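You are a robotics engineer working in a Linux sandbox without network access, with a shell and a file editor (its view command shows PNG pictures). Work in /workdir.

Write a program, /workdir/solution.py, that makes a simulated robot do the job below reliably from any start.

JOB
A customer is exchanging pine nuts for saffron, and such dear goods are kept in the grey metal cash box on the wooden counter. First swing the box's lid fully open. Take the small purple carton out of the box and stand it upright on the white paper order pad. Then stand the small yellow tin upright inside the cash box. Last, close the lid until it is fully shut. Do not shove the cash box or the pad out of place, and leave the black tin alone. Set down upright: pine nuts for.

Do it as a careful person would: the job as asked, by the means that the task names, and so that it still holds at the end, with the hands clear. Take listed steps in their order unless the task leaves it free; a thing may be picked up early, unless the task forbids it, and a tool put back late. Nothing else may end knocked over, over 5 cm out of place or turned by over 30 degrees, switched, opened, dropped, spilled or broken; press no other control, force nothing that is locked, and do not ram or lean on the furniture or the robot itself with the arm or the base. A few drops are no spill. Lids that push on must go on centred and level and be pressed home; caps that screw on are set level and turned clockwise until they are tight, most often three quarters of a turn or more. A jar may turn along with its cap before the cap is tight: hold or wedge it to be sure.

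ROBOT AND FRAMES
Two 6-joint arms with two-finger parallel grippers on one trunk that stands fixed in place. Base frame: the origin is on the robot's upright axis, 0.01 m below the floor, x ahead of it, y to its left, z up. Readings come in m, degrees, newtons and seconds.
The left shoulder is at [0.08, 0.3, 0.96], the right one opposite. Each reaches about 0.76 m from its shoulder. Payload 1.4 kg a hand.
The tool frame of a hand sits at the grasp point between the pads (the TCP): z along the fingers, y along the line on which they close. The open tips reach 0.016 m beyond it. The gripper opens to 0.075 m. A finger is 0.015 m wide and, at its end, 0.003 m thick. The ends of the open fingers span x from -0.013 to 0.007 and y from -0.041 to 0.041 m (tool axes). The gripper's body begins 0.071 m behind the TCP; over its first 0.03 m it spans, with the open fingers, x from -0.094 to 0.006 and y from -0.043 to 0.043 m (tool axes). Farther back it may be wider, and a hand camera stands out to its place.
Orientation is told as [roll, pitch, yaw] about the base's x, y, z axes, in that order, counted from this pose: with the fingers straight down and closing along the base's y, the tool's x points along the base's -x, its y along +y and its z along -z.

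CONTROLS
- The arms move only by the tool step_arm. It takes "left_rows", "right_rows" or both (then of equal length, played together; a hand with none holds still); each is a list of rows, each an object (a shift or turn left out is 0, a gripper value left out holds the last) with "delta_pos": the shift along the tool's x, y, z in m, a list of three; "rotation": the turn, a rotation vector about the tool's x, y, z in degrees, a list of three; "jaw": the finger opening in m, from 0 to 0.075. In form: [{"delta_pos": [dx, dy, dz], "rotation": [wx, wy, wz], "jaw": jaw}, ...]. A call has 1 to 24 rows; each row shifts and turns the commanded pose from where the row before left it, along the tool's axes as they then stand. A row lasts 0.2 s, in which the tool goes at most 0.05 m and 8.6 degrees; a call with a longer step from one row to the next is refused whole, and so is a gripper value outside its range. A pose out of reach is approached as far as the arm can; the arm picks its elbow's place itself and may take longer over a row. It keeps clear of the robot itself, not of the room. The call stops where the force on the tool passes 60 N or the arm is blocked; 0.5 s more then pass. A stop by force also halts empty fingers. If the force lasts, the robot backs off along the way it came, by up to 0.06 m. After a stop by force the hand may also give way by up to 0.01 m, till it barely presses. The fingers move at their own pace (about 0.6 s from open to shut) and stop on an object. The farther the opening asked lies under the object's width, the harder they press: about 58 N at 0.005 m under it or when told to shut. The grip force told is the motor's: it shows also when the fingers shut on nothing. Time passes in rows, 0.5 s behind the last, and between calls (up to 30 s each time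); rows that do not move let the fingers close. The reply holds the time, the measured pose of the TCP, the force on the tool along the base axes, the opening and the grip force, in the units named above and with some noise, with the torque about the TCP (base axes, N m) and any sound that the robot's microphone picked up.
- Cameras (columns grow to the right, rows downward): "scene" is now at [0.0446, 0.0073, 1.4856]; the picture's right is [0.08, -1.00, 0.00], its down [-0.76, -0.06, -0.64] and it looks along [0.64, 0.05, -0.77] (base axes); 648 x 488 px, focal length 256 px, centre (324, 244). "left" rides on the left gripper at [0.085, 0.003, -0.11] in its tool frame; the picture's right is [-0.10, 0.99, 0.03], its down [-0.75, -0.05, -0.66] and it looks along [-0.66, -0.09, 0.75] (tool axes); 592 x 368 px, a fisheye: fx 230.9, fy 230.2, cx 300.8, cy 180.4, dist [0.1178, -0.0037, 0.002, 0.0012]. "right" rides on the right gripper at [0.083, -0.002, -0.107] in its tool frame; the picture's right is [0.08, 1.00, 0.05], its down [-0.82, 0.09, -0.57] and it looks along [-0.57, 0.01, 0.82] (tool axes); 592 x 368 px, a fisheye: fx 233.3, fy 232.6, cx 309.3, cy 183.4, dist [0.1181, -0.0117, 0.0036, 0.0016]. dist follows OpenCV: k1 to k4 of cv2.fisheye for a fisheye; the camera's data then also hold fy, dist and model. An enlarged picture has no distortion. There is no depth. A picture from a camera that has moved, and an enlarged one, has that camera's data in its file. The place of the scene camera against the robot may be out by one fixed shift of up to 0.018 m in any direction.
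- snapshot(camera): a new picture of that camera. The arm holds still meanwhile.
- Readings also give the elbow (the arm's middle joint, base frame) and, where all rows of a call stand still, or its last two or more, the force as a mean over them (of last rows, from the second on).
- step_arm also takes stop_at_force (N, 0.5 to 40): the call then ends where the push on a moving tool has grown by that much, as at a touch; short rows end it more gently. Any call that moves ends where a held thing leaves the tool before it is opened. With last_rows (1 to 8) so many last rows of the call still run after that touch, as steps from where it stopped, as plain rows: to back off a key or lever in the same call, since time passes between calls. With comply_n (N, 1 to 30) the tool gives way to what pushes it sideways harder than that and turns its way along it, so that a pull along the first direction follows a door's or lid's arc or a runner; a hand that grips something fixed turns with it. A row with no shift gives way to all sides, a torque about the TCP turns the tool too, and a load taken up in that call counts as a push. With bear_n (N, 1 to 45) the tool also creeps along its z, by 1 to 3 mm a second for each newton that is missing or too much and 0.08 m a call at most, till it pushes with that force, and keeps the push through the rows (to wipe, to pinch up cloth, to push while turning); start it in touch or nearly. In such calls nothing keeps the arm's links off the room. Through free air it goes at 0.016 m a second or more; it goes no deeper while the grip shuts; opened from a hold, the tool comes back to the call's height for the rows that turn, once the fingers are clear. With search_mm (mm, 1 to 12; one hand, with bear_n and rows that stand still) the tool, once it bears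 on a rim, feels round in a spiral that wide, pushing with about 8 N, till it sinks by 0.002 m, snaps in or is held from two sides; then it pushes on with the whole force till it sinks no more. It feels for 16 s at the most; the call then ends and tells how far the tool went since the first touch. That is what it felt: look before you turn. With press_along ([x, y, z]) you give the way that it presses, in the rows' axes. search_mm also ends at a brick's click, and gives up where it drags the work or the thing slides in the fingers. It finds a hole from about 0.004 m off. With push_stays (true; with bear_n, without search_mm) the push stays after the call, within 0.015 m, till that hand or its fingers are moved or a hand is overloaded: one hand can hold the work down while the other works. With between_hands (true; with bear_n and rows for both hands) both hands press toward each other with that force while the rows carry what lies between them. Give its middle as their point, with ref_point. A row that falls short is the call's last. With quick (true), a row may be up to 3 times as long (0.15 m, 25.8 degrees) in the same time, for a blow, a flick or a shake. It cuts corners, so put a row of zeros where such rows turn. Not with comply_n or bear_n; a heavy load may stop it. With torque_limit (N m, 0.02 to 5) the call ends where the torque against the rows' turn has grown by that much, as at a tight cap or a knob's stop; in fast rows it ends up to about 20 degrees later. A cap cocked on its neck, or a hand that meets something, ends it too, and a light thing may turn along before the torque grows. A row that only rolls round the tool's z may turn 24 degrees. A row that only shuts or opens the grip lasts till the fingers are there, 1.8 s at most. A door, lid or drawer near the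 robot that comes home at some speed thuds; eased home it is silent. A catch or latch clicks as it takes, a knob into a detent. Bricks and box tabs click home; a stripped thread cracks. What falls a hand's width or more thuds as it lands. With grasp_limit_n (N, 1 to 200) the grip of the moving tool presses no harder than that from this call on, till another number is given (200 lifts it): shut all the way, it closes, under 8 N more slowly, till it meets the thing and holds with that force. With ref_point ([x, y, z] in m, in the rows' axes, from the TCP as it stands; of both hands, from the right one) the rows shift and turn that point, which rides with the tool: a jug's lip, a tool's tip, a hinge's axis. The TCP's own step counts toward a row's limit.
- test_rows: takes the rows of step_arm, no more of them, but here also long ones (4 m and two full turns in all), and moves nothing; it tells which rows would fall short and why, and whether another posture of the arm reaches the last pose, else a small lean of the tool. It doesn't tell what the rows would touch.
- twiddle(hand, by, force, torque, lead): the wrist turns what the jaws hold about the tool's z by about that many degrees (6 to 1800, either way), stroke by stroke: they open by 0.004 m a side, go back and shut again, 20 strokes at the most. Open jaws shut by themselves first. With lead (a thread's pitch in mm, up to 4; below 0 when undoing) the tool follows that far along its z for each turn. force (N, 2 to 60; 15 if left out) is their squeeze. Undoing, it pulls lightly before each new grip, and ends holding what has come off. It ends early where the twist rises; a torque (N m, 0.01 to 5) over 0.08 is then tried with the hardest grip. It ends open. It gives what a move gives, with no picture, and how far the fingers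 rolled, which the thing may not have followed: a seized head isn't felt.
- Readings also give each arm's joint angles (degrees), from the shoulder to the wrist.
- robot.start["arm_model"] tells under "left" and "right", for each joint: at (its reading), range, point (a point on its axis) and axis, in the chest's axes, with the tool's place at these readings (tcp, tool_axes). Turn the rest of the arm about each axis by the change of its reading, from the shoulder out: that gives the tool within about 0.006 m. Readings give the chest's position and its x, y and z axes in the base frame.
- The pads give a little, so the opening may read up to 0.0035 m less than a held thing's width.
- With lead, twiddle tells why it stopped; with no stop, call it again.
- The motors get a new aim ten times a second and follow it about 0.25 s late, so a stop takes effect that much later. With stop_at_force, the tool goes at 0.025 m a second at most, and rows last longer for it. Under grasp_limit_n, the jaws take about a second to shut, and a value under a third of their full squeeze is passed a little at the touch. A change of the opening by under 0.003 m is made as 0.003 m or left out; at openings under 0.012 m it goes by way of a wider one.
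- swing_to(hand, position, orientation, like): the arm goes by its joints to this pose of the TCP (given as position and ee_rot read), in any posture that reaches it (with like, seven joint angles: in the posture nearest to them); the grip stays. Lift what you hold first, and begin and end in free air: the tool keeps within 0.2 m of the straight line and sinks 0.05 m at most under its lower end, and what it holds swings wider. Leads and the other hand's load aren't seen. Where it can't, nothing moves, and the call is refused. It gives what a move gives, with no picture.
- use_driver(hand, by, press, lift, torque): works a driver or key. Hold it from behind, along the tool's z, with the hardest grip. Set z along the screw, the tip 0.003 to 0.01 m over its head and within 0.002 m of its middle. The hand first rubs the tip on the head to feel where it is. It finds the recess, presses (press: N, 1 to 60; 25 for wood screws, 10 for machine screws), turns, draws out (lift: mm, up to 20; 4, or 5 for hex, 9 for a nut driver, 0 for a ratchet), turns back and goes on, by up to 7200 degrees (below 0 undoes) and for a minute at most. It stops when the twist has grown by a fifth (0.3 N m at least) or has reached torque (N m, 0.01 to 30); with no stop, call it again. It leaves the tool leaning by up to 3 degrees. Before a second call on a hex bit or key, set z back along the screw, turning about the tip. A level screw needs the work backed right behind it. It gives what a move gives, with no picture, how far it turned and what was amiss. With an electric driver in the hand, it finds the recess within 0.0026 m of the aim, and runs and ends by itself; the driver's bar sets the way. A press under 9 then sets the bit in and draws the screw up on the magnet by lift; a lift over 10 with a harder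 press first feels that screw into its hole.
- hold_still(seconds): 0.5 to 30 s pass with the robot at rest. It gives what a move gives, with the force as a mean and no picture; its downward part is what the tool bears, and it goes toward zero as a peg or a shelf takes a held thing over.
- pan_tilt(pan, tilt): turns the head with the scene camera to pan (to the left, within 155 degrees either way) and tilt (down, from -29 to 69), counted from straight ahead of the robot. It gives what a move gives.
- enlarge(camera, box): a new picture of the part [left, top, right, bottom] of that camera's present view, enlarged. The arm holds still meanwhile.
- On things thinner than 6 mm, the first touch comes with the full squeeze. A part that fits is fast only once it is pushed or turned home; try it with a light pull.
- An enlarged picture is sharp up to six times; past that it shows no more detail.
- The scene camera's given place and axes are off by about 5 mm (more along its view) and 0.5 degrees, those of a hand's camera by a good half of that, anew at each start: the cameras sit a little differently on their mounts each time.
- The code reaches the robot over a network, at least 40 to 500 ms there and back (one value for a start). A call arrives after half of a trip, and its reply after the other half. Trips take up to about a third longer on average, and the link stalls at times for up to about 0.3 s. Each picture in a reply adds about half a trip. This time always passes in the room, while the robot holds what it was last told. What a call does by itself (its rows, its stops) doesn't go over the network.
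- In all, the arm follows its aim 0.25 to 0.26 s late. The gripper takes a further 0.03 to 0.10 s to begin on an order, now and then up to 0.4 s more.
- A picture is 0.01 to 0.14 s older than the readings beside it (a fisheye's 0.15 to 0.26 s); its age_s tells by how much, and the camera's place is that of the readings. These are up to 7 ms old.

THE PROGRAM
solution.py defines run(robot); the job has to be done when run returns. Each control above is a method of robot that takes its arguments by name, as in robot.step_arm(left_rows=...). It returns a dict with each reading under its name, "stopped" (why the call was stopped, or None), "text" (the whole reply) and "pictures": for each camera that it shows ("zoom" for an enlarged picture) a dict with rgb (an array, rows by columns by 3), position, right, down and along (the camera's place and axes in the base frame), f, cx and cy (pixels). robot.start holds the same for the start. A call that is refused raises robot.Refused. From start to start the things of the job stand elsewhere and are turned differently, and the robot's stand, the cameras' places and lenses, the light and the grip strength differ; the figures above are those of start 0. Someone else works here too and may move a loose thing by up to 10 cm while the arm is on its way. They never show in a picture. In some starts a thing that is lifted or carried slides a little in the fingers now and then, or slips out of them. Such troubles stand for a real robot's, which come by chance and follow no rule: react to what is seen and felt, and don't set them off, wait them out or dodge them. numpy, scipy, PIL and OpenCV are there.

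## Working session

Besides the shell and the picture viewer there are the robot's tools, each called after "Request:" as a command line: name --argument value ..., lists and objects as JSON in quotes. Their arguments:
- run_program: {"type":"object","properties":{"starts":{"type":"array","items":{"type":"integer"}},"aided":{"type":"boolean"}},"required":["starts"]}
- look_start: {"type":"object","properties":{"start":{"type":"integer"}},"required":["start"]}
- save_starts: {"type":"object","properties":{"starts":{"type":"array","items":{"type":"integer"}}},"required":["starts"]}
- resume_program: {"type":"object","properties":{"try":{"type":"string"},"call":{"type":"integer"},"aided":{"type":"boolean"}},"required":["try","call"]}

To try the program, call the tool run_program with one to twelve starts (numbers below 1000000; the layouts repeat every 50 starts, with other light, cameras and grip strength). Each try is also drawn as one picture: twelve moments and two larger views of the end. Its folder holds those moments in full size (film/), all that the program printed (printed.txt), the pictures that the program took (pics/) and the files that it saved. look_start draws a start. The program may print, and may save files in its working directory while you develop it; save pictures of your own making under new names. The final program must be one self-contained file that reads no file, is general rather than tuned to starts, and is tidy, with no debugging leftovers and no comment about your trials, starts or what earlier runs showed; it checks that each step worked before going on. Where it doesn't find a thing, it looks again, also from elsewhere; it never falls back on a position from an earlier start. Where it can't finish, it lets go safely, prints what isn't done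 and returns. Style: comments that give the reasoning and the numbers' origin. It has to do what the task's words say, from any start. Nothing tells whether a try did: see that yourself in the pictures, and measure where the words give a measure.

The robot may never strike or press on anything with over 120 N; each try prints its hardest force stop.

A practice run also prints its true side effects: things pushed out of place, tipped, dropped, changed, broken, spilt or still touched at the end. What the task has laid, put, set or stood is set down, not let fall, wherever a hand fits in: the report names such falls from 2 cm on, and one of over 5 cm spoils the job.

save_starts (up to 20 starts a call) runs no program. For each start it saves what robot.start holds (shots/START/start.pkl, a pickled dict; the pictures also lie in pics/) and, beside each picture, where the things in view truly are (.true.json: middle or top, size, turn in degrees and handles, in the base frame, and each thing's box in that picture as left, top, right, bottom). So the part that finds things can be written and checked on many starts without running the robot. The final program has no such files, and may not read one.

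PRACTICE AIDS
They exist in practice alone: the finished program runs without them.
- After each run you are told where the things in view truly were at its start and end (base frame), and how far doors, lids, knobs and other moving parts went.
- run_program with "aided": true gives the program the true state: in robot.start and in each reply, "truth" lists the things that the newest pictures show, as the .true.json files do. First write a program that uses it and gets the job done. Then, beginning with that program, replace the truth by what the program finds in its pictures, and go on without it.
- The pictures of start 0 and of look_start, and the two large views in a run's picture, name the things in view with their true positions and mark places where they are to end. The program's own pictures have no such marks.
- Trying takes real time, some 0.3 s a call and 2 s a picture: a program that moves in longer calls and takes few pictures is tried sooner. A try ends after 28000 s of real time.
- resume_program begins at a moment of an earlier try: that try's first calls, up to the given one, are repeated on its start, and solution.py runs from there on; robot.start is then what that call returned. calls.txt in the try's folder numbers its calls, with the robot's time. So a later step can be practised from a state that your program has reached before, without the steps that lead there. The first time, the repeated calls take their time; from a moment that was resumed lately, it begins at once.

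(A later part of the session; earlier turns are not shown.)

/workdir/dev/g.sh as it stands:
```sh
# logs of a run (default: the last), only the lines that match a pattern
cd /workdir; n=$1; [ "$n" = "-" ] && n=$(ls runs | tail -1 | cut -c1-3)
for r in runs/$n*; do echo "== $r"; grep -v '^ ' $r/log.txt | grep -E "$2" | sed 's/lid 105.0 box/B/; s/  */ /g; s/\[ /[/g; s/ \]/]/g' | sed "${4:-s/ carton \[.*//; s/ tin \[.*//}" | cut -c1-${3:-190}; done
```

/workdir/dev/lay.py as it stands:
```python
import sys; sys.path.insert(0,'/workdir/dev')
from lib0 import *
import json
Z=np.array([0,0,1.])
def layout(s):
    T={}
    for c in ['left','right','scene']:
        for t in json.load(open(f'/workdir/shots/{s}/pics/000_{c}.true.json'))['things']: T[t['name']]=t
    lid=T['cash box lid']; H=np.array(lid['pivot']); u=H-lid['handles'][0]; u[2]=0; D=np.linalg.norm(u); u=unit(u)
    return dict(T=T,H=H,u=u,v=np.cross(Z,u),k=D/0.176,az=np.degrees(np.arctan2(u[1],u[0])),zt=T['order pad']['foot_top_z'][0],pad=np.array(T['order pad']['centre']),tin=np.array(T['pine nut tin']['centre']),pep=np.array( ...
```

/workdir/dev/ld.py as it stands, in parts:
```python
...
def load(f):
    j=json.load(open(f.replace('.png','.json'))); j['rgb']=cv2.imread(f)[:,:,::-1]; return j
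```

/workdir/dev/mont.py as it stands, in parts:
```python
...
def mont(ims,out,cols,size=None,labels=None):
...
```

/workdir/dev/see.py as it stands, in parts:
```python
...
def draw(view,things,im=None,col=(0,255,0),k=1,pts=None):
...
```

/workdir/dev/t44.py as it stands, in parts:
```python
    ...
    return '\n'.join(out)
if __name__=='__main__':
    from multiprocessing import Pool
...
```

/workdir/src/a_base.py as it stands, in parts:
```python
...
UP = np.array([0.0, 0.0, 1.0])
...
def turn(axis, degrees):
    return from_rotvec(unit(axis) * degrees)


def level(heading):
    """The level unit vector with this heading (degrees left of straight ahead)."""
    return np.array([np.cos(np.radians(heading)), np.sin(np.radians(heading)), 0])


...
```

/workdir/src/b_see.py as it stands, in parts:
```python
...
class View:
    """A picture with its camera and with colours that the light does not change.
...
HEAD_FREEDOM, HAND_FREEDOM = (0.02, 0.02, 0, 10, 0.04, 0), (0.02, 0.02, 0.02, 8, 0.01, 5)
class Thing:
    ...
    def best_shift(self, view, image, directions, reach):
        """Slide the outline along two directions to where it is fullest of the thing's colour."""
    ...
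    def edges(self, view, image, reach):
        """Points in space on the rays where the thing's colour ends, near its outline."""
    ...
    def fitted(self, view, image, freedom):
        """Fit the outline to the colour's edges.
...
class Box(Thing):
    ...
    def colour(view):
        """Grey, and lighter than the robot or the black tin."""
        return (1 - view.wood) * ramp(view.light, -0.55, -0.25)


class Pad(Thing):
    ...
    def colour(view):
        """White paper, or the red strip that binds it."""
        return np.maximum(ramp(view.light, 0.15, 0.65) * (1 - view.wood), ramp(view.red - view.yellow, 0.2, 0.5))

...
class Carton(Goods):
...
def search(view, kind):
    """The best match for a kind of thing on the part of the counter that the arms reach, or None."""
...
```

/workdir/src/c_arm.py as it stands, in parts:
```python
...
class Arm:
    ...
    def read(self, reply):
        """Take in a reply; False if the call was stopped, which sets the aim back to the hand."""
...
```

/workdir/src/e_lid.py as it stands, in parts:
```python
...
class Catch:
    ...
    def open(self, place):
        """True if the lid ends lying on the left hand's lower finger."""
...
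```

```bash
cd /workdir && cat dev/t46.py; echo ------; cat dev/t48.py; echo ------; cat dev/hang.py; echo -----; sh dev/g.sh 110 'hang|plan' 210 's/xxx//'
```

```text
from see import *
o=pickle.load(open('/workdir/runs/105_start1021/out.pkl','rb')); e=[e for e in o if e['tag']=='sway'][0]; v=View(e['picture']); img=Carton.colour(v)
ims=[];names=[]
for lean in range(-40,41,10):
    s,t=Carton([0.666,-0.136,1.01],15,0.066/0.066,(0,lean,0)).best_shift(v,img,np.array([level(15),UP]),0.04)
    f,sh=t.fitted(v,img,(0.02,0.02,0.02,3,0.01,3)); sc=Screen(v.eye,f.middle); g=beyond_outline(f.outline(sc),sc.flat(f.edges(v,img,0.004)))
    print(lean,round(s,2),round(sh,2),f.middle*1000,(abs(g)<0.0006).sum(),round(f.best_shift(v,img,np.eye(3)[:2],0)[0],2))
    if lean in(-30,0,30): ims.append(draw(v,[f],k=2)[:400,300:900][::-1,::-1].copy()); names.append(str(lean))
mont(ims,'/workdir/pics/m.png',3,(560,373),names)
------
from t37 import *
out=[]
for r in sorted(glob.glob('/workdir/runs/09[4-9]*')):
    try: v,box,pad,tin=scene(r)
    except Exception: continue
    vals=[]
    for f in sorted(glob.glob(r+'/pics/*_scene.json'))[1:]:
        j=json.load(open(f)); j=j.get('camera',j) if isinstance(j.get('camera'),dict) else j
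        v=View({**j,'rgb':cv2.imread(f[:-4]+'png')[:,:,::-1]})
        vals.append(v.sample(v.wood,pad.at(grid(np.linspace(-0.4, 0.4, 7), np.linspace(-0.4, 0.4, 9), [1]) * pad.size)).mean())
    out.append(f'{r[-3:]}:{vals[0]:.2f}/{max(vals):.2f}')
print(*out)
------
import re,glob,sys
for r in sorted(x for g in sys.argv[1:] for x in glob.glob('/workdir/runs/'+g+'*')):
    try: L=open(r+'/log.txt').read().splitlines()
    except: continue
    cur=None; out=[]; S={}
    for l in L:
        for n in('carton','tin'):
            m=re.search(r'\|\|.* '+n+r' \[(.*?)\] t(\d+)',l)
            if m: S[n]=([float(x) for x in m[1].split(',')],int(m[2]))
        if ' plan ' in l:
            m=re.search(r"\('(\w+)', ([\d.]+)\) \[(.*?)\]",l)
            if not m: continue
            w=float(m[2]); st=[float(x) for x in m[3].split()]
            n='carton' if w>0.061 or w<0.038 else 'tin'
            cur=dict(n=n,s=f"{n[0]}{m[1][0]}{'*' if n=='carton' and st[2]>94.15 else ''}",z0=None,t=[],z=[]); out.append(cur)
        elif cur and ' gripped ' in l: cur['z0']=S[cur['n']][0][2]
        elif cur and re.search(' (holding|standing) ',l) and cur['z0']:
            cur['t'].append(S[cur['n']][1]); cur['z'].append(round((S[cur['n']][0][2]-cur['z0'])*1000))
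    print(r[14:17],r.split('start')[1],' | '.join(f"{c['s']} z{c['z'][0]},{c['z'][1] if len(c['z'])>1 else ''} t{','.join(map(str,c['t'][:4]))}" for c in out if c['z']))
-----
== runs/110_start202
#162 plan 58.94 ('left', 0.0647) [59.3 15.8 93.7 -14.8 45.] [51.1 -4.9 93.7 -45. 45.] || B 8,-7 y-2 t0
#189 see hang [0.592 0.167 1.037] -11.12 0.9807 (np.float64(0.06937018281565965), 0, 0) score 0.975 || B 8,-7 y-2 t0
#189 hang 0 [0.1 0.3 3.2] [77.5 79.2 83.3 94.2 97.5 89.2 79.2 74.2 71.7] || B 8,-7 y-2 t0
#192 see hang [0.507 -0.034 1.041] -45.32 0.9808 (np.float64(-0.4799040469930208), 0, 0) score 0.9417 || B 8,-7 y-2 t0
#192 hang 0 [-0.3 -0.1 2.5] [71.7 71.7 78.3 84.2 94.2 85.8 73.3 67.5 66.7] || B 8,-7 y-2 t0
#219 plan 14.19 ('right', 0.034) [50.9 -4.5 93.6 43.4 32.] [57.3 -15.1 94.4 -0. 32.] || B 8,-7 y-2 t0
#244 plan 25.68 ('right', 0.034) [51.6 -4.2 93.6 55.1 40.] [57.3 -15.1 94.4 -0. 40.] || B 8,-7 y-2 t0
#268 see hang [0.557 -0.145 1.038] -87.7 0.9718 (np.float64(0.33614190997480586), 0, 0) score 0.825 || B 8,-7 y-2 t0
#268 hang 0 [-1.845 1.022 -0.85] [82.5] || B 8,-7 y-2 t0
#297 plan 26.52 ('left', 0.0462) [40.5 -10.6 93.8 -45. 40.] [60.4 15.9 94.2 -15. 40.] || B 8,-7 y-2 t0
#324 see hang [0.414 -0.096 1.034] 0.194 1.004 (np.float64(-1.1770939755928782), 0, 0) score 0.9583 || B 8,-7 y-2 t0
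#324 hang 0 [6.2 -0.3 -0.4] [95.8] || B 8,-7 y-2 t0
#327 see hang [0.579 0.178 1.04] 0.2435 1.004 (np.float64(-0.6991342480634039), 0, 0) score 0.975 || B 8,-7 y-2 t0
#327 hang 0 [6.4 0.2 -0.3] [97.5] || B 8,-7 y-2 t0
== runs/110_start203
#163 plan 33.67 ('right', 0.0329) [48.9 10.8 93.4 89.1 55.] [59.7 -17.8 94.2 15. 55.] || B 4,-5 y-2 t0
#191 see hang [0.485 0.079 1.004] 2.104 0.9408 (np.float64(2.960929211127174), 0, 0) score 0.8167 || B 4,-5 y-2 t0
#191 hang 0 [0.2 2.8 2.5] [81.7] || B 4,-5 y-2 t0
#194 see hang [0.587 -0.174 1.021] -72.7 0.9407 (np.float64(1.4736741731770844), 0, 0) score 0.7 || B 4,-5 y-2 t0
#194 hang 0 [-0.5 -0.9 -4.4] [70.] || B 4,-5 y-2 t0
#229 plan 13.08 ('left', 0.0461) [43.1 -13.2 93.8 -45. 45.] [50.4 10.4 94.1 -15. 45.] || B 4,-5 y-2 t0
#239 plan 16.56 ('left', 0.0461) [42.9 -13.3 93.8 -75. 45.] [50.4 10.4 94.1 -15. 45.] || B 4,-5 y-2 t0
#285 see hang [0.507 0.13 1.007] 0.3589 1.002 (np.float64(-5.824415669363231), 0, 0) score 0.925 || B 4,-5 y-2 t0
#285 hang 0 [6.5 -1.3 -4.1] [92.5] || B 4,-5 y-2 t0
== runs/110_start204
#329 plan 70.13 ('left', 0.066) [63.7 16.8 94.6 -5.3 60.] [63.6 -6.5 95.4 -30. 60.] || B 7,-2 y-5 t0
#357 see hang [0.64 0.166 1.046] -3.997 1.001 (np.float64(1.9454571919747932), 0, 0) score 0.9917 || B 7,-2 y-5 t0
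#357 hang 0 [-1.9 0.6 -3.6] [69.2 46.7 87.5 88.3 99.2 85.8 82.5 76.7 72.5] || B 7,-2 y-5 t0
#360 see hang [0.593 -0.042 1.05] -28.74 1.001 (np.float64(1.3115905248848758), 0, 0) score 0.975 || B 7,-2 y-5 t0
#360 hang 0 [-2.7 0.7 -3.3] [72.5 46.7 75.8 81.7 97.5 97.5 85.8 80.8 76.7] || B 7,-2 y-5 t0
#372 plan 71.34 ('right', 0.0661) [62.2 -5.6 94.6 -25.5 60.] [65.3 -6.4 95.4 0. 60.] || B 7,-2 y-5 t0
#393 see hang [0.583 -0.078 1.036] -25.69 1.001 (np.float64(0.603251247737556), 0, 0) score 0.9667 || B 7,-2 y-5 t0
#393 hang 0 [0.6 -0.9 16.1] [70. 72.5 77.5 82.5 96.7 95. 80. 76.7 71.7] || B 7,-2 y-5 t0
#396 see hang [0.639 -0.063 1.059] -2.068 1.001 (np.float64(2.2167059434724132), 0, 0) score 0.9333 || B 7,-2 y-5 t0
#396 hang 0 [2.7 -1.1 15.3] [69.2 71.7 79.2 82.5 93.3 90.8 75. 78.3 77.5] || B 7,-2 y-5 t0
#430 plan 29.98 ('left', 0.0471) [49.5 -12.4 93.9 -60. 55.] [66. 17. 94.3 -0. 55.] || B 7,-2 y-5 t0
#460 see hang [0.492 -0.12 1.046] -0.487 1.025 (np.float64(2.0382220803052236), 0, 0) score 0.8083 || B 7,-2 y-5 t0
#460 hang 0 [0.7 0.8 4.5] [80.8] || B 7,-2 y-5 t0
#463 see hang [0.645 0.159 1.053] -0.1476 1.025 (np.float64(2.770890441240947), 0, 0) score 0.9083 || B 7,-2 y-5 t0
#463 hang 0 [0.3 -0.1 4.6] [90.8] || B 7,-2 y-5 t0
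== runs/110_start206
== runs/110_start207
#145 plan 29.33 ('right', 0.0644) [58.4 3.3 93.7 0.3 55.] [64.1 -19.3 94.4 0. 55.] || B 5,-11 y-3 t0
#172 see hang [0.571 0.022 1.012] -0.3525 0.9751 (np.float64(-0.4308154004534431), -40, 0) score 0.75 || B 5,-11 y-3 t0
#172 hang -40 [17.7 -3.6 -9.8] [75. 45. 50.8 57.5 58.3 46.7 45. 39.2 38.3] || B 5,-11 y-3 t0
#175 see hang [0.619 -0.201 1.042] -1.536 0.9759 (np.float64(1.4938944698858168), 10, 0) score 0.7667 || B 5,-11 y-3 t0
#175 hang 10 [-4. -0.5 -1.4] [50. 46.7 53.3 55.8 54.2 76.7 46.7 45.8 49.2] || B 5,-11 y-3 t0
#209 plan 16.64 ('right', 0.0455) [53.4 -27. 93.7 -30. 55.] [59.2 3.8 94.1 15. 55.] || B 5,-11 y-3 t0
#237 see hang [0.526 -0.281 1.02] 0.007125 0.9897 (np.float64(-0.10860885454761579), 0, 0) score 0.9083 || B 5,-11 y-3 t0 tin [0.529, -0.282, 1.038] t2 y-79
#237 hang 0 [-5.2 -0.8 4.8] [90.8] || B 5,-11 y-3 t0
#240 see hang [0.577 0.02 1.038] 0.1839 0.9893 (np.float64(-1.0583386138957955), 0, 0) score 0.825 || B 5,-11 y-3 t0
#240 hang 0 [-5.4 0.3 3.4] [82.5] || B 5,-11 y-3 t0
== runs/110_start210
#147 plan 38.87 ('right', 0.0351) [55.3 2.3 94.6 76.1 55.] [55.1 -22.6 95.4 -45. 55.] || B 11,-8 y-3 t0
#172 see hang [0.514 -0.21 1.02] -17.12 1.004 (np.float64(5.07076836899239), 0, 0) score 0.2167 || B 11,-8 y-3 t0
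#172 hang 0 [30.7 2.4 -16.2] [21.7] || B 11,-8 y-3 t0
#176 see hang [0.549 -0.211 1.037] 45.02 1.004 (np.float64(-2.3497973202651825), 0, 0) score 0.9917 || B 11,-8 y-3 t0
#176 hang 0 [-6.8 -0.7 -12.] [99.2] || B 11,-8 y-3 t0
#206 plan 22.95 ('left', 0.0461) [40.8 -18.2 93.8 -60. 45.] [57.1 3.4 94.2 -15. 45.] || B 11,-8 y-3 t0
#219 plan 31.43 ('right', 0.0462) [42.9 -25.8 93.8 -30. 55.] [57.1 3.6 94.2 15. 55.] || B 11,-8 y-3 t0
#248 see hang [0.57 0.034 1.032] 0.4877 1.004 (np.float64(-3.750909447607624), 0, 0) score 0.8417 || B 11,-8 y-3 t0 tin [0.56, 0.029, 1.052] t2 y102
#248 hang 0 [8.2 -1.3 -1.1] [84.2] || B 11,-8 y-3 t0
== runs/110_start211
#172 plan 109.5 ('left', 0.0651) [61.8 19.6 93.7 -8. 40.] [51.1 2.4 93.7 -30. 40.] || B 3,-5 y-1 t0
#199 plan 111.7 ('left', 0.0652) [63.3 19.5 93.7 -7.5 45.] [51.1 2.4 93.7 -30. 45.] || B 3,-5 y-1 t0
#226 see hang [0.497 0.011 1.031] -31.56 0.9874 (np.float64(-3.085518446003862), 0, 0) score 0.9917 || B 3,-5 y-1 t0
#226 hang 0 [-3.7 0.2 1.3] [74.2 75.8 79.2 89.2 99.2 78.3 70.8 70. 67.5] || B 3,-5 y-1 t0
#256 plan 50.44 ('right', 0.0341) [50.7 2.8 93.6 59.9 55.] [65.1 -17.6 94.4 -15. 55.] || B 3,-5 y-1 t0
#284 see hang [0.512 0.005 1.012] -27.2 0.9736 (np.float64(-1.2269417400491995), 0, 0) score 0.9333 || B 3,-5 y-1 t0 carton [0.501, 0.011, 1.054] t3 y60
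#284 hang 0 [-0. 0.9 5.7] [93.3] || B 3,-5 y-1 t0
#287 see hang [0.656 -0.192 1.027] 77.62 0.9737 (np.float64(1.7800160285825315), 0, 0) score 0.925 || B 3,-5 y-1 t0 carton [0.67, -0.184, 1.06] t4 y-15
#287 hang 0 [-1.1 0.8 2.9] [92.5] || B 3,-5 y-1 t0
#317 plan 12.37 ('left', 0.0456) [57.3 -3. 93.7 -30. 50.] [62.8 19.6 94.1 -15. 50.] || B 3,-5 y-1 t0
#342 see hang [0.553 -0.033 1.026] -0.001537 0.9911 (np.float64(-0.3817897235269734), 0, 0) score 0.7667 || B 3,-5 y-1 t0
#342 hang 0 [4.6 -0.4 1.4] [76.7] || B 3,-5 y-1 t0
#345 see hang [0.621 0.184 1.044] 0.3721 0.9916 (np.float64(-2.308582920130874), 0, 0) score 0.7833 || B 3,-5 y-1 t0
#345 hang 0 [3.6 0.2 0.5] [78.3] || B 3,-5 y-1 t0
== runs/110_start214
#170 plan 28.07 ('right', 0.0605) [52.9 -3.6 93.3 4.6 40.] [59.3 -26.1 94.1 15. 40.] || B 6,-7 y-1 t0
#196 see hang [0.534 -0.052 1.028] 4.372 0.9162 (np.float64(1.6409909175006265), 0, 0) score 0.9833 || B 6,-7 y-1 t0
#196 hang 0 [3.3 -0.6 0.3] [77.5 80.8 83.3 95.8 98.3 88.3 78.3 68.3 68.3] || B 6,-7 y-1 t0
#199 see hang [0.598 -0.274 1.031] 15.5 0.9165 (np.float64(0.2999964152342755), 0, 0) score 1 || B 6,-7 y-1 t0
#199 hang 0 [4.2 -0.2 -3.8] [77.5 83.3 86.7 86.7 100. 99.2 85.8 75. 74.2] || B 6,-7 y-1 t0
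#228 plan 6.294 ('right', 0.0478) [47.2 -25.2 94. 0. 40.] [53.9 -3.2 94.4 30. 40.] || B 6,-7 y-1 t0
#239 plan 21.83 ('right', 0.048) [39.3 -21.4 94. 15. 40.] [53.9 -3.2 94.4 30. 40.] || B 6,-7 y-1 t0
#266 see hang [0.544 -0.055 1.028] 0.05088 1.044 (np.float64(0.7802151377108802), 0, 0) score 0.9417 || B 6,-7 y-1 t0
#266 hang 0 [6.4 0. -4.8] [94.2] || B 6,-7 y-1 t0
== runs/110_start218
#150 plan 47.92 ('right', 0.0652) [58. 8.2 93.7 0.1 55.] [66.1 -20.3 94.5 -0. 55.] || B 2,-3 y0 t0
#160 plan 65.59 ('left', 0.0652) [58. 8.2 93.7 0.1 55.] [54.7 -12.1 93.7 -45. 55.] || B 2,-3 y0 t0
#189 see hang [0.522 -0.093 1.041] -44.74 0.9878 (np.float64(0.8561039915119889), 0, 0) score 1 || B 2,-3 y0 t0
#189 hang 0 [-2.7 0.4 -3.] [76.7 79.2 82.5 83.3 100. 85. 80.8 69.2 72.5] || B 2,-3 y0 t0
#216 plan 11.63 ('right', 0.0346) [54.9 -11.3 93.7 46.4 50.] [66.1 -20.3 94.5 -0. 50.] || B 2,-3 y0 t0
#243 see hang [0.538 -0.113 1.035] -45.42 0.9874 (np.float64(3.1480650860362855), 0, 0) score 0.9917 || B 2,-3 y0 t0
#243 hang 0 [-1.996 -1.181 -1.57] [99.2] || B 2,-3 y0 t0
#246 see hang [0.628 -0.194 1.031] -91.79 0.9874 (np.float64(2.1015370456467264), 0, 0) score 0.9833 || B 2,-3 y0 t0
#246 hang 0 [-2. -1.9 -1.4] [98.3] || B 2,-3 y0 t0
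#274 plan 28.55 ('left', 0.0477) [42. -14.4 94. -45. 45.] [58.7 8. 94.3 -15. 45.] || B 2,-3 y0 t0
#303 see hang [0.412 -0.142 1.037] -0.6106 1.036 (np.float64(1.2527701882107924), 0, 0) score 0.8333 || B 2,-3 y0 t0
#303 hang 0 [2.7 -2. 2.] [83.3] || B 2,-3 y0 t0
#306 see hang [0.57 0.079 1.04] -0.7281 1.036 (np.float64(1.8884750573713052), 0, 0) score 0.9417 || B 2,-3 y0 t0 tin [0.566, 0.083, 1.069] t0 y151
#306 hang 0 [1.648 -1.289 1.902] [94.2] || B 2,-3 y0 t0
== runs/110_start219
#18 plan 26.1 ('right', 0.0484) [42.4 5.3 94.1 30. 32.] [43.9 -11.6 94.1 30. 32.] || lid -0.0 box 0,0 y0 t0
#43 see hang [0.415 0.04 1.033] -0.0126 1.053 (np.float64(2.8429438232010136), 0, 0) score 0.95 || lid -0.0 box 0,0 y0 t0
#43 hang 0 [6.1 0.5 -4.4] [95.] || lid -0.0 box 0,0 y0 t0
#46 see hang [0.435 -0.125 1.029] 0.5096 1.053 (np.float64(2.594094887399528), 0, 0) score 0.925 || lid -0.0 box 0,0 y0 t0
#46 hang 0 [3.7 0.2 -3.2] [92.5] || lid -0.0 box 0,0 y0 t0
#210 plan 44.55 ('left', 0.0357) [55.2 12.2 94.7 -77.4 60.] [53.6 -14.8 95.5 -45. 60.] || B 4,-6 y-2 t0
#237 see hang [0.545 0.103 1.019] 10.83 1.02 (np.float64(0.4255679173159274), 0, 0) score 0.7083 || B 4,-6 y-2 t0
#237 hang 0 [-0.1 -2.2 -4.9] [70.8] || B 4,-6 y-2 t0
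#240 see hang [0.527 -0.147 1.035] 47.42 1.02 (np.float64(4.86245059157324), 0, 0) score 0.925 || B 4,-6 y-2 t0 carton [0.524, -0.147, 1.072] t2 y129
#240 hang 0 [-1.38 1.649 -1.862] [92.5] || B 4,-6 y-2 t0
#269 plan 13.47 ('left', 0.0484) [45.5 -11.8 94.1 -45. 45.] [56.5 11.5 94.4 0. 45.] || B 4,-6 y-2 t0
#297 see hang [0.452 -0.116 1.027] 0.006342 1.052 (np.float64(-0.22090080823861025), 0, 0) score 0.9333 || B 4,-6 y-2 t0
#297 hang 0 [4.4 -1.2 2.4] [93.3] || B 4,-6 y-2 t0
#300 see hang [0.564 0.113 1.031] 0.2498 1.052 (np.float64(-0.9918472766578124), 0, 0) score 0.9333 || B 4,-6 y-2 t0
#300 hang 0 [3.5 -1.3 2.3] [93.3] || B 4,-6 y-2 t0
```

```bash
cd /workdir && cat dev/see.py | head -40; grep -n 'hang' runs/10[6-9]*/log.txt | cut -c1-200; grep -E 'sight|gripped|see purple' runs/110_start207/log.txt | cut -c1-220
```

```text
import sys,pickle,json; sys.path.insert(0,'/workdir/dev')
from lay import layout
from mont import mont
exec(open('/workdir/src/a_base.py').read()+open('/workdir/src/b_see.py').read())
np.set_printoptions(precision=2,suppress=True,linewidth=220)
def true_things(T):
    o={}
    for n,K,d in(('cash box',Box,90),('order pad',Pad,90),('pine nut tin',Tin,0),('saffron carton',Carton,90)):
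        if n in T:
            t=T[n]; o[K]=K([*t['centre'][:2],t['foot_top_z'][0]],wrap(t['yaw']+d,180),sum(t['size'])/sum(K.size) if K is not Box else t['size'][0]/0.254)
    return o
def draw(view,things,im=None,col=(0,255,0),k=1,pts=None):
    if im is None: im=cv2.resize((255*(view.picture['rgb'][:,:,::-1]/255.)**0.75).astype(np.uint8),None,fx=k,fy=k,interpolation=cv2.INTER_CUBIC)
    for t in things:
        if t is None: continue
        s=Screen(view.eye,t.middle); P=s.solid(along_outline(t.outline(s),200)[0]); uv=(np.array(view.pixels(P)).T+0.5)*k-0.5
        cv2.polylines(im,[np.int32(np.clip(uv,-9999,9999)*16)],True,col,1,cv2.LINE_AA,4)
    if pts is not None:
        for p in (np.array(view.pixels(pts)).T+0.5)*k-0.5: cv2.circle(im,tuple(np.int32(p*16)),16,(0,0,255),-1,cv2.LINE_AA,4)
    return im
def true_box(L): return Box([*(L['H']-0.0855*L['k']*L['u'])[:2],L['zt']],L['az'],L['k'])

LIES=[]
def say_lie(*a): LIES.append(a)
runs/107_start1021/log.txt:1:#5 see hang [0.555 0.036 0.968] -1.761 0.9781 (np.float64(1.2118570823637747), -30, 0) score 0.9583 || lid 105.0 box 0,0 y0 t0 carton [0.551, 0.038, 1.004] t34 y89 tin [0.
runs/107_start1021/log.txt:2:#5 hang -30 [  8.3   0.8 -36.9] [77.5 95.8 73.3 70.  70.  65.8 61.7 59.2 63.3] || lid 105.0 box 0,0 y0 t0
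runs/108_start1021/log.txt:1:#5 see hang [0.555 0.037 0.97 ] -1.815 0.9781 (np.float64(1.6430275276521158), -30, 0) score 0.9583 || lid 105.0 box 0,0 y0 t0 carton [0.551, 0.04, 1.006] t34 y89 tin [0.5
runs/108_start1021/log.txt:2:#5 hang -30 [  8.6   0.9 -37.1] [77.5 95.8 71.7 70.8 70.8 67.5 61.7 59.2 62.5] || lid 105.0 box 0,0 y0 t0
runs/109_start1021/log.txt:1:#5 see hang [0.554 0.036 0.971] -1.705 0.9782 (np.float64(1.5219564617863166), -30, 0) score 0.9583 || lid 105.0 box 0,0 y0 t0 carton [0.551, 0.039, 1.007] t34 y89 tin [0.
runs/109_start1021/log.txt:2:#5 hang -30 [  8.6   0.6 -36.5] [77.5 95.8 70.8 70.8 72.5 69.2 61.7 60.  62.5] || lid 105.0 box 0,0 y0 t0
#144 see purple carton [0.58  0.033 0.9  ] 0.308 0.9759  score 0.975 || lid 105.0 box 5,-11 y-3 t0
#148 sight [ 6.2 -0.1 14.8] 2.642 0.8749 0.7584 0.6417 4.35 || lid 105.0 box 5,-11 y-3 t0
#151 sight [ 0.6 -2.  -3. ] 0.1349 0.8459 0.7676 0.7 4.35 || lid 105.0 box 5,-11 y-3 t0
#169 gripped 0.0643 0.0644 || lid 105.0 box 5,-11 y-3 t0 carton [0.57, 0.017, 0.926] t0 y92
#205 see purple carton [ 0.64  -0.191  0.9  ] -2.052 0.9676  score 0.7833 || lid 105.0 box 5,-11 y-3 t0
#209 see purple carton [ 0.64  -0.191  0.9  ] -2.1 0.9673  score 0.7833 || lid 105.0 box 5,-11 y-3 t0
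#212 sight [15.  -6.6 -8.6] 0.3611 -0.392 0.8755 0.9167 4.35 || lid 105.0 box 5,-11 y-3 t0
#215 sight [-1.1 -4.3 -4.8] 1.148 -1.38 0.9337 0.8833 4.35 || lid 105.0 box 5,-11 y-3 t0
#234 gripped 0.0418 0.0455 || lid 105.0 box 5,-11 y-3 t0 tin [0.53, -0.281, 0.921] t0 y-79
#267 see purple carton [ 0.64  -0.191  0.9  ] -2.039 0.9679  score 0.7833 || lid 105.0 box 5,-11 y-3 t0
#294 see purple carton [ 0.64  -0.191  0.9  ] -2.099 0.9677  score 0.7833 || lid -0.0 box 0,-8 y-3 t0
```

```bash
cd /workdir/dev && cat > t50.py <<'EOF'
from see import *
import re,glob
def cases(gl):
    for r in sorted(x for g in gl for x in glob.glob('/workdir/runs/'+g+'*')):
        try: o=pickle.load(open(r+'/out.pkl','rb'))
        except Exception: continue
        L=open(r+'/log.txt').read().splitlines(); H=[]; hd=[0.6,0.6]; st=None
        for l in L:
            m=re.search(r" plan .*\) \[(.*?)\] \[(.*?)\]",l)
            if m: st=[np.array(m[i].split(),float) for i in(1,2)]
            m=re.search(r'^#\d+ hang (-?\d+) \[(.*?)\] \[(.*?)\]',l)
            if m: H.append((np.array(m[2].split(),float)/1000,len(m[3].split()),st))
        for e,(d,n,st) in zip([e for e in o if e['tag']=='hang'],H):
            if n<2: continue
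            k,foot,h,s,lie=e['thing']
            heading=0.6 if st is None else min(st,key=lambda q:np.linalg.norm(q[:2]/100-foot[:2]))[3]
            yield r[14:]+'#%d'%e['n'],View(e['picture']),Carton(foot-turn(UP,heading)@d,heading,s),heading,e
if __name__=='__main__':
    ims=[];names=[]
    for name,v,due,heading,e in cases(['110_start207','109','110_start204']):
        img=Carton.colour(v)
        if '207' in name: v.eye=v.eye+0.00435*level(heading+90)*-1
        f=due.best_shift(v,img,np.array([level(heading),UP]),0.045)[1]
        for i in range(2): f,sh=f.fitted(v,img,HAND_FREEDOM); print(name,i,round(sh,2),(f.foot-due.foot)@turn(UP,heading)*1000,f.scale)
        ims.append(draw(v,[f],k=2,pts=f.edges(v,img,0.004))[:500,250:950][::-1,::-1].copy()); names.append(name)
        if '207' in name: ims.append(cv2.cvtColor(cv2.resize(np.uint8(img*255),None,fx=2,fy=2),cv2.COLOR_GRAY2BGR)[:500,250:950][::-1,::-1].copy()); names.append('mask')
    mont(ims[:6],'/workdir/pics/m.png',3,(560,400),names[:6])
EOF
python t50.py
```

```text
109_start1021#5 0 0.72 [ 10.74  -0.01 -28.52] 0.9782416215502812
109_start1021#5 1 0.72 [ 10.75  -0.1  -28.58] 0.9782406979919926
110_start204#357 0 0.99 [-1.86 -1.8  -3.6 ] 1.0007644709110093
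110_start204#357 1 0.99 [-1.82 -1.73 -3.65] 1.000762889573785
110_start204#360 0 0.55 [ -2.06  -1.46 -12.72] 1.0008863031498776
110_start204#360 1 0.55 [ -2.11  -1.31 -12.95] 1.0008850961221794
110_start204#393 0 0.97 [ 0.6  -2.03 16.12] 1.0014273486165006
110_start204#393 1 0.97 [ 0.61 -2.04 16.12] 1.001427070886373
110_start204#396 0 0.93 [ 2.69 -2.26 15.3 ] 1.001301164380019
110_start204#396 1 0.93 [ 2.75 -2.43 15.24] 1.0012991001673122
110_start207#172 0 0.57 [-5.5  -1.88 -6.7 ] 0.9752821222095639
110_start207#172 1 0.59 [-6.   -2.12 -6.85] 0.9752962592184257
110_start207#175 0 0.54 [-3.21  0.04 -6.75] 0.9760042967750555
110_start207#175 1 0.54 [-3.2   0.06 -6.83] 0.97600336260575
```

View /workdir/pics/m.png

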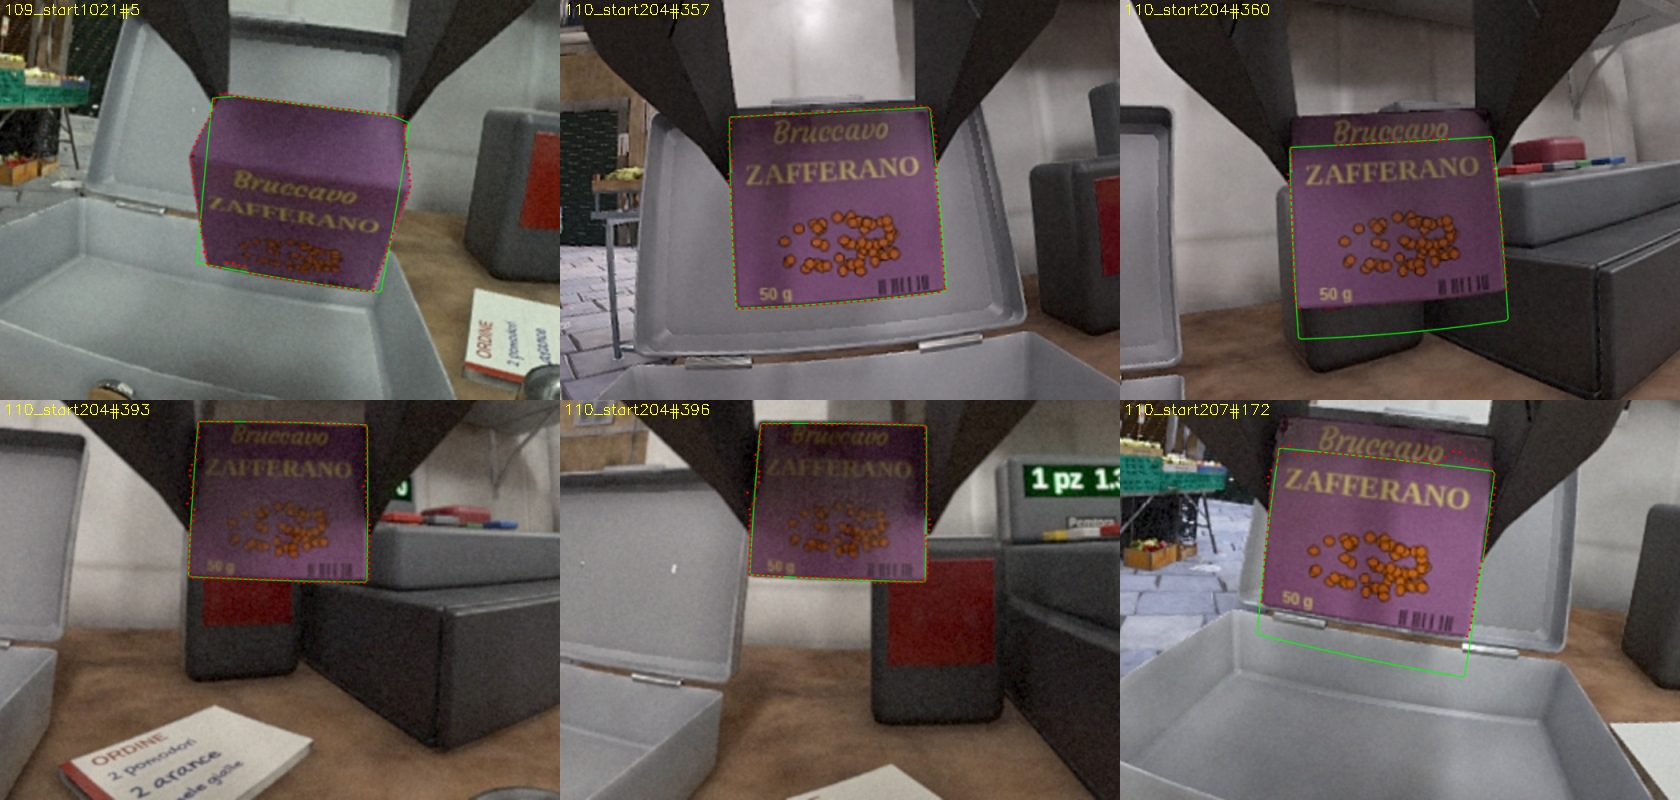

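```bash
cd /workdir/dev && cat > t51.py <<'EOF'
from t50 import *
for name,v,due,heading,e in cases(['110','109']):
    out=[]
    for k in (1,7,11):
        img=cv2.morphologyEx(Carton.colour(v),cv2.MORPH_CLOSE,np.ones((k,k)))
        fits={l:Carton(due.foot,heading,due.scale,(0,l,0)).best_shift(v,img,np.array([level(heading),UP]),0.045)[1].fitted(v,img,HAND_FREEDOM) for l in range(-40,41,10)}
        l=max(fits,key=lambda l:fits[l][1]-0.002*abs(l))
        out.append(f'k{k}: lean {l} sh {fits[l][1]:.2f} up {fits[0][1]:.2f} dz {(fits[l][0].foot-due.foot)[2]*1000:.0f}')
    print(name,' | '.join(out))
EOF
python t51.py
```

```text
109_start1021#5 k1: lean -30 sh 0.96 up 0.72 dz -37 | k7: lean -30 sh 0.96 up 0.72 dz -37 | k11: lean -30 sh 0.97 up 0.73 dz -37
110_start202#189 k1: lean 0 sh 0.97 up 0.97 dz 3 | k7: lean 0 sh 0.97 up 0.97 dz 3 | k11: lean 0 sh 0.98 up 0.98 dz 3
110_start202#192 k1: lean 0 sh 0.94 up 0.94 dz 2 | k7: lean 0 sh 0.96 up 0.96 dz 3 | k11: lean 0 sh 0.96 up 0.96 dz 3
110_start204#357 k1: lean 0 sh 0.99 up 0.99 dz -4 | k7: lean 0 sh 0.99 up 0.99 dz -4 | k11: lean 0 sh 0.99 up 0.99 dz -3
110_start204#360 k1: lean 10 sh 0.97 up 0.55 dz -7 | k7: lean 0 sh 0.99 up 0.99 dz -3 | k11: lean 0 sh 0.99 up 0.99 dz -3
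110_start204#393 k1: lean 0 sh 0.97 up 0.97 dz 16 | k7: lean 0 sh 0.90 up 0.90 dz 16 | k11: lean 0 sh 0.85 up 0.85 dz 16
110_start204#396 k1: lean 0 sh 0.93 up 0.93 dz 15 | k7: lean 0 sh 0.90 up 0.90 dz 15 | k11: lean 0 sh 0.89 up 0.89 dz 15
110_start207#172 k1: lean -10 sh 0.73 up 0.58 dz -5 | k7: lean -30 sh 0.68 up 0.55 dz -9 | k11: lean -10 sh 0.87 up 0.53 dz 3
110_start207#175 k1: lean 0 sh 0.68 up 0.68 dz -4 | k7: lean -10 sh 0.71 up 0.68 dz -4 | k11: lean -10 sh 0.98 up 0.68 dz 2
110_start211#226 k1: lean 0 sh 0.99 up 0.99 dz 1 | k7: lean 0 sh 1.00 up 1.00 dz 1 | k11: lean 0 sh 1.00 up 1.00 dz 1
110_start214#196 k1: lean 0 sh 0.98 up 0.98 dz 0 | k7: lean 0 sh 0.98 up 0.98 dz 0 | k11: lean 0 sh 0.98 up 0.98 dz 0
110_start214#199 k1: lean 0 sh 1.00 up 1.00 dz -4 | k7: lean 0 sh 1.00 up 1.00 dz -4 | k11: lean 0 sh 1.00 up 1.00 dz -4
110_start218#189 k1: lean 0 sh 1.00 up 1.00 dz -3 | k7: lean 0 sh 0.99 up 0.99 dz -3 | k11: lean 0 sh 1.00 up 1.00 dz -3
```

```bash
cd /workdir/dev && cat > t51.py <<'EOF'
from t50 import *
ims=[];names=[]
for name,v,due,heading,e in cases(['110_start207','110_start204','109']):
    out=[]
    for k in (1,11):
        img=cv2.morphologyEx(Carton.colour(v),cv2.MORPH_CLOSE,np.ones((k,k)))
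        f=due
        for i in range(3): f,sh=f.fitted(v,img,HAND_FREEDOM); out.append(f'k{k}.{i} {sh:.2f} dz {(f.foot-due.foot)[2]*1000:.0f}')
    print(name,' | '.join(out))
    if '207' in name:
        ims.append(draw(v,[f,due],k=2,pts=f.edges(v,img,0.004))[:500,250:950][::-1,::-1].copy()); names.append(name)
        for m in (Carton.colour(v),img): ims.append(cv2.cvtColor(cv2.resize(np.uint8(m*255),None,fx=2,fy=2),cv2.COLOR_GRAY2BGR)[:500,250:950][::-1,::-1].copy()); names.append('mask')
mont(ims[:6],'/workdir/pics/m.png',3,(420,300),names[:6])
EOF
python t51.py
```

```text
109_start1021#5 k1.0 0.39 dz 0 | k1.1 0.39 dz 0 | k1.2 0.39 dz 0 | k11.0 0.27 dz -6 | k11.1 0.23 dz -5 | k11.2 0.23 dz -2
110_start204#357 k1.0 0.99 dz -4 | k1.1 0.99 dz -4 | k1.2 0.99 dz -4 | k11.0 0.99 dz -3 | k11.1 0.99 dz -4 | k11.2 0.99 dz -4
110_start204#360 k1.0 0.97 dz -3 | k1.1 0.97 dz -3 | k1.2 0.97 dz -3 | k11.0 0.99 dz -3 | k11.1 1.00 dz -3 | k11.2 1.00 dz -3
110_start204#393 k1.0 0.52 dz -6 | k1.1 0.54 dz -6 | k1.2 0.53 dz -6 | k11.0 0.30 dz -7 | k11.1 0.31 dz -8 | k11.2 0.30 dz -8
110_start204#396 k1.0 0.49 dz 6 | k1.1 0.51 dz 6 | k1.2 0.51 dz 6 | k11.0 0.37 dz 7 | k11.1 0.37 dz 7 | k11.2 0.37 dz 7
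110_start207#172 k1.0 0.83 dz 4 | k1.1 0.82 dz 4 | k1.2 0.83 dz 4 | k11.0 0.87 dz 4 | k11.1 0.87 dz 4 | k11.2 0.87 dz 4
110_start207#175 k1.0 0.79 dz 3 | k1.1 0.81 dz 3 | k1.2 0.82 dz 3 | k11.0 0.89 dz 3 | k11.1 0.89 dz 3 | k11.2 0.89 dz 3
```

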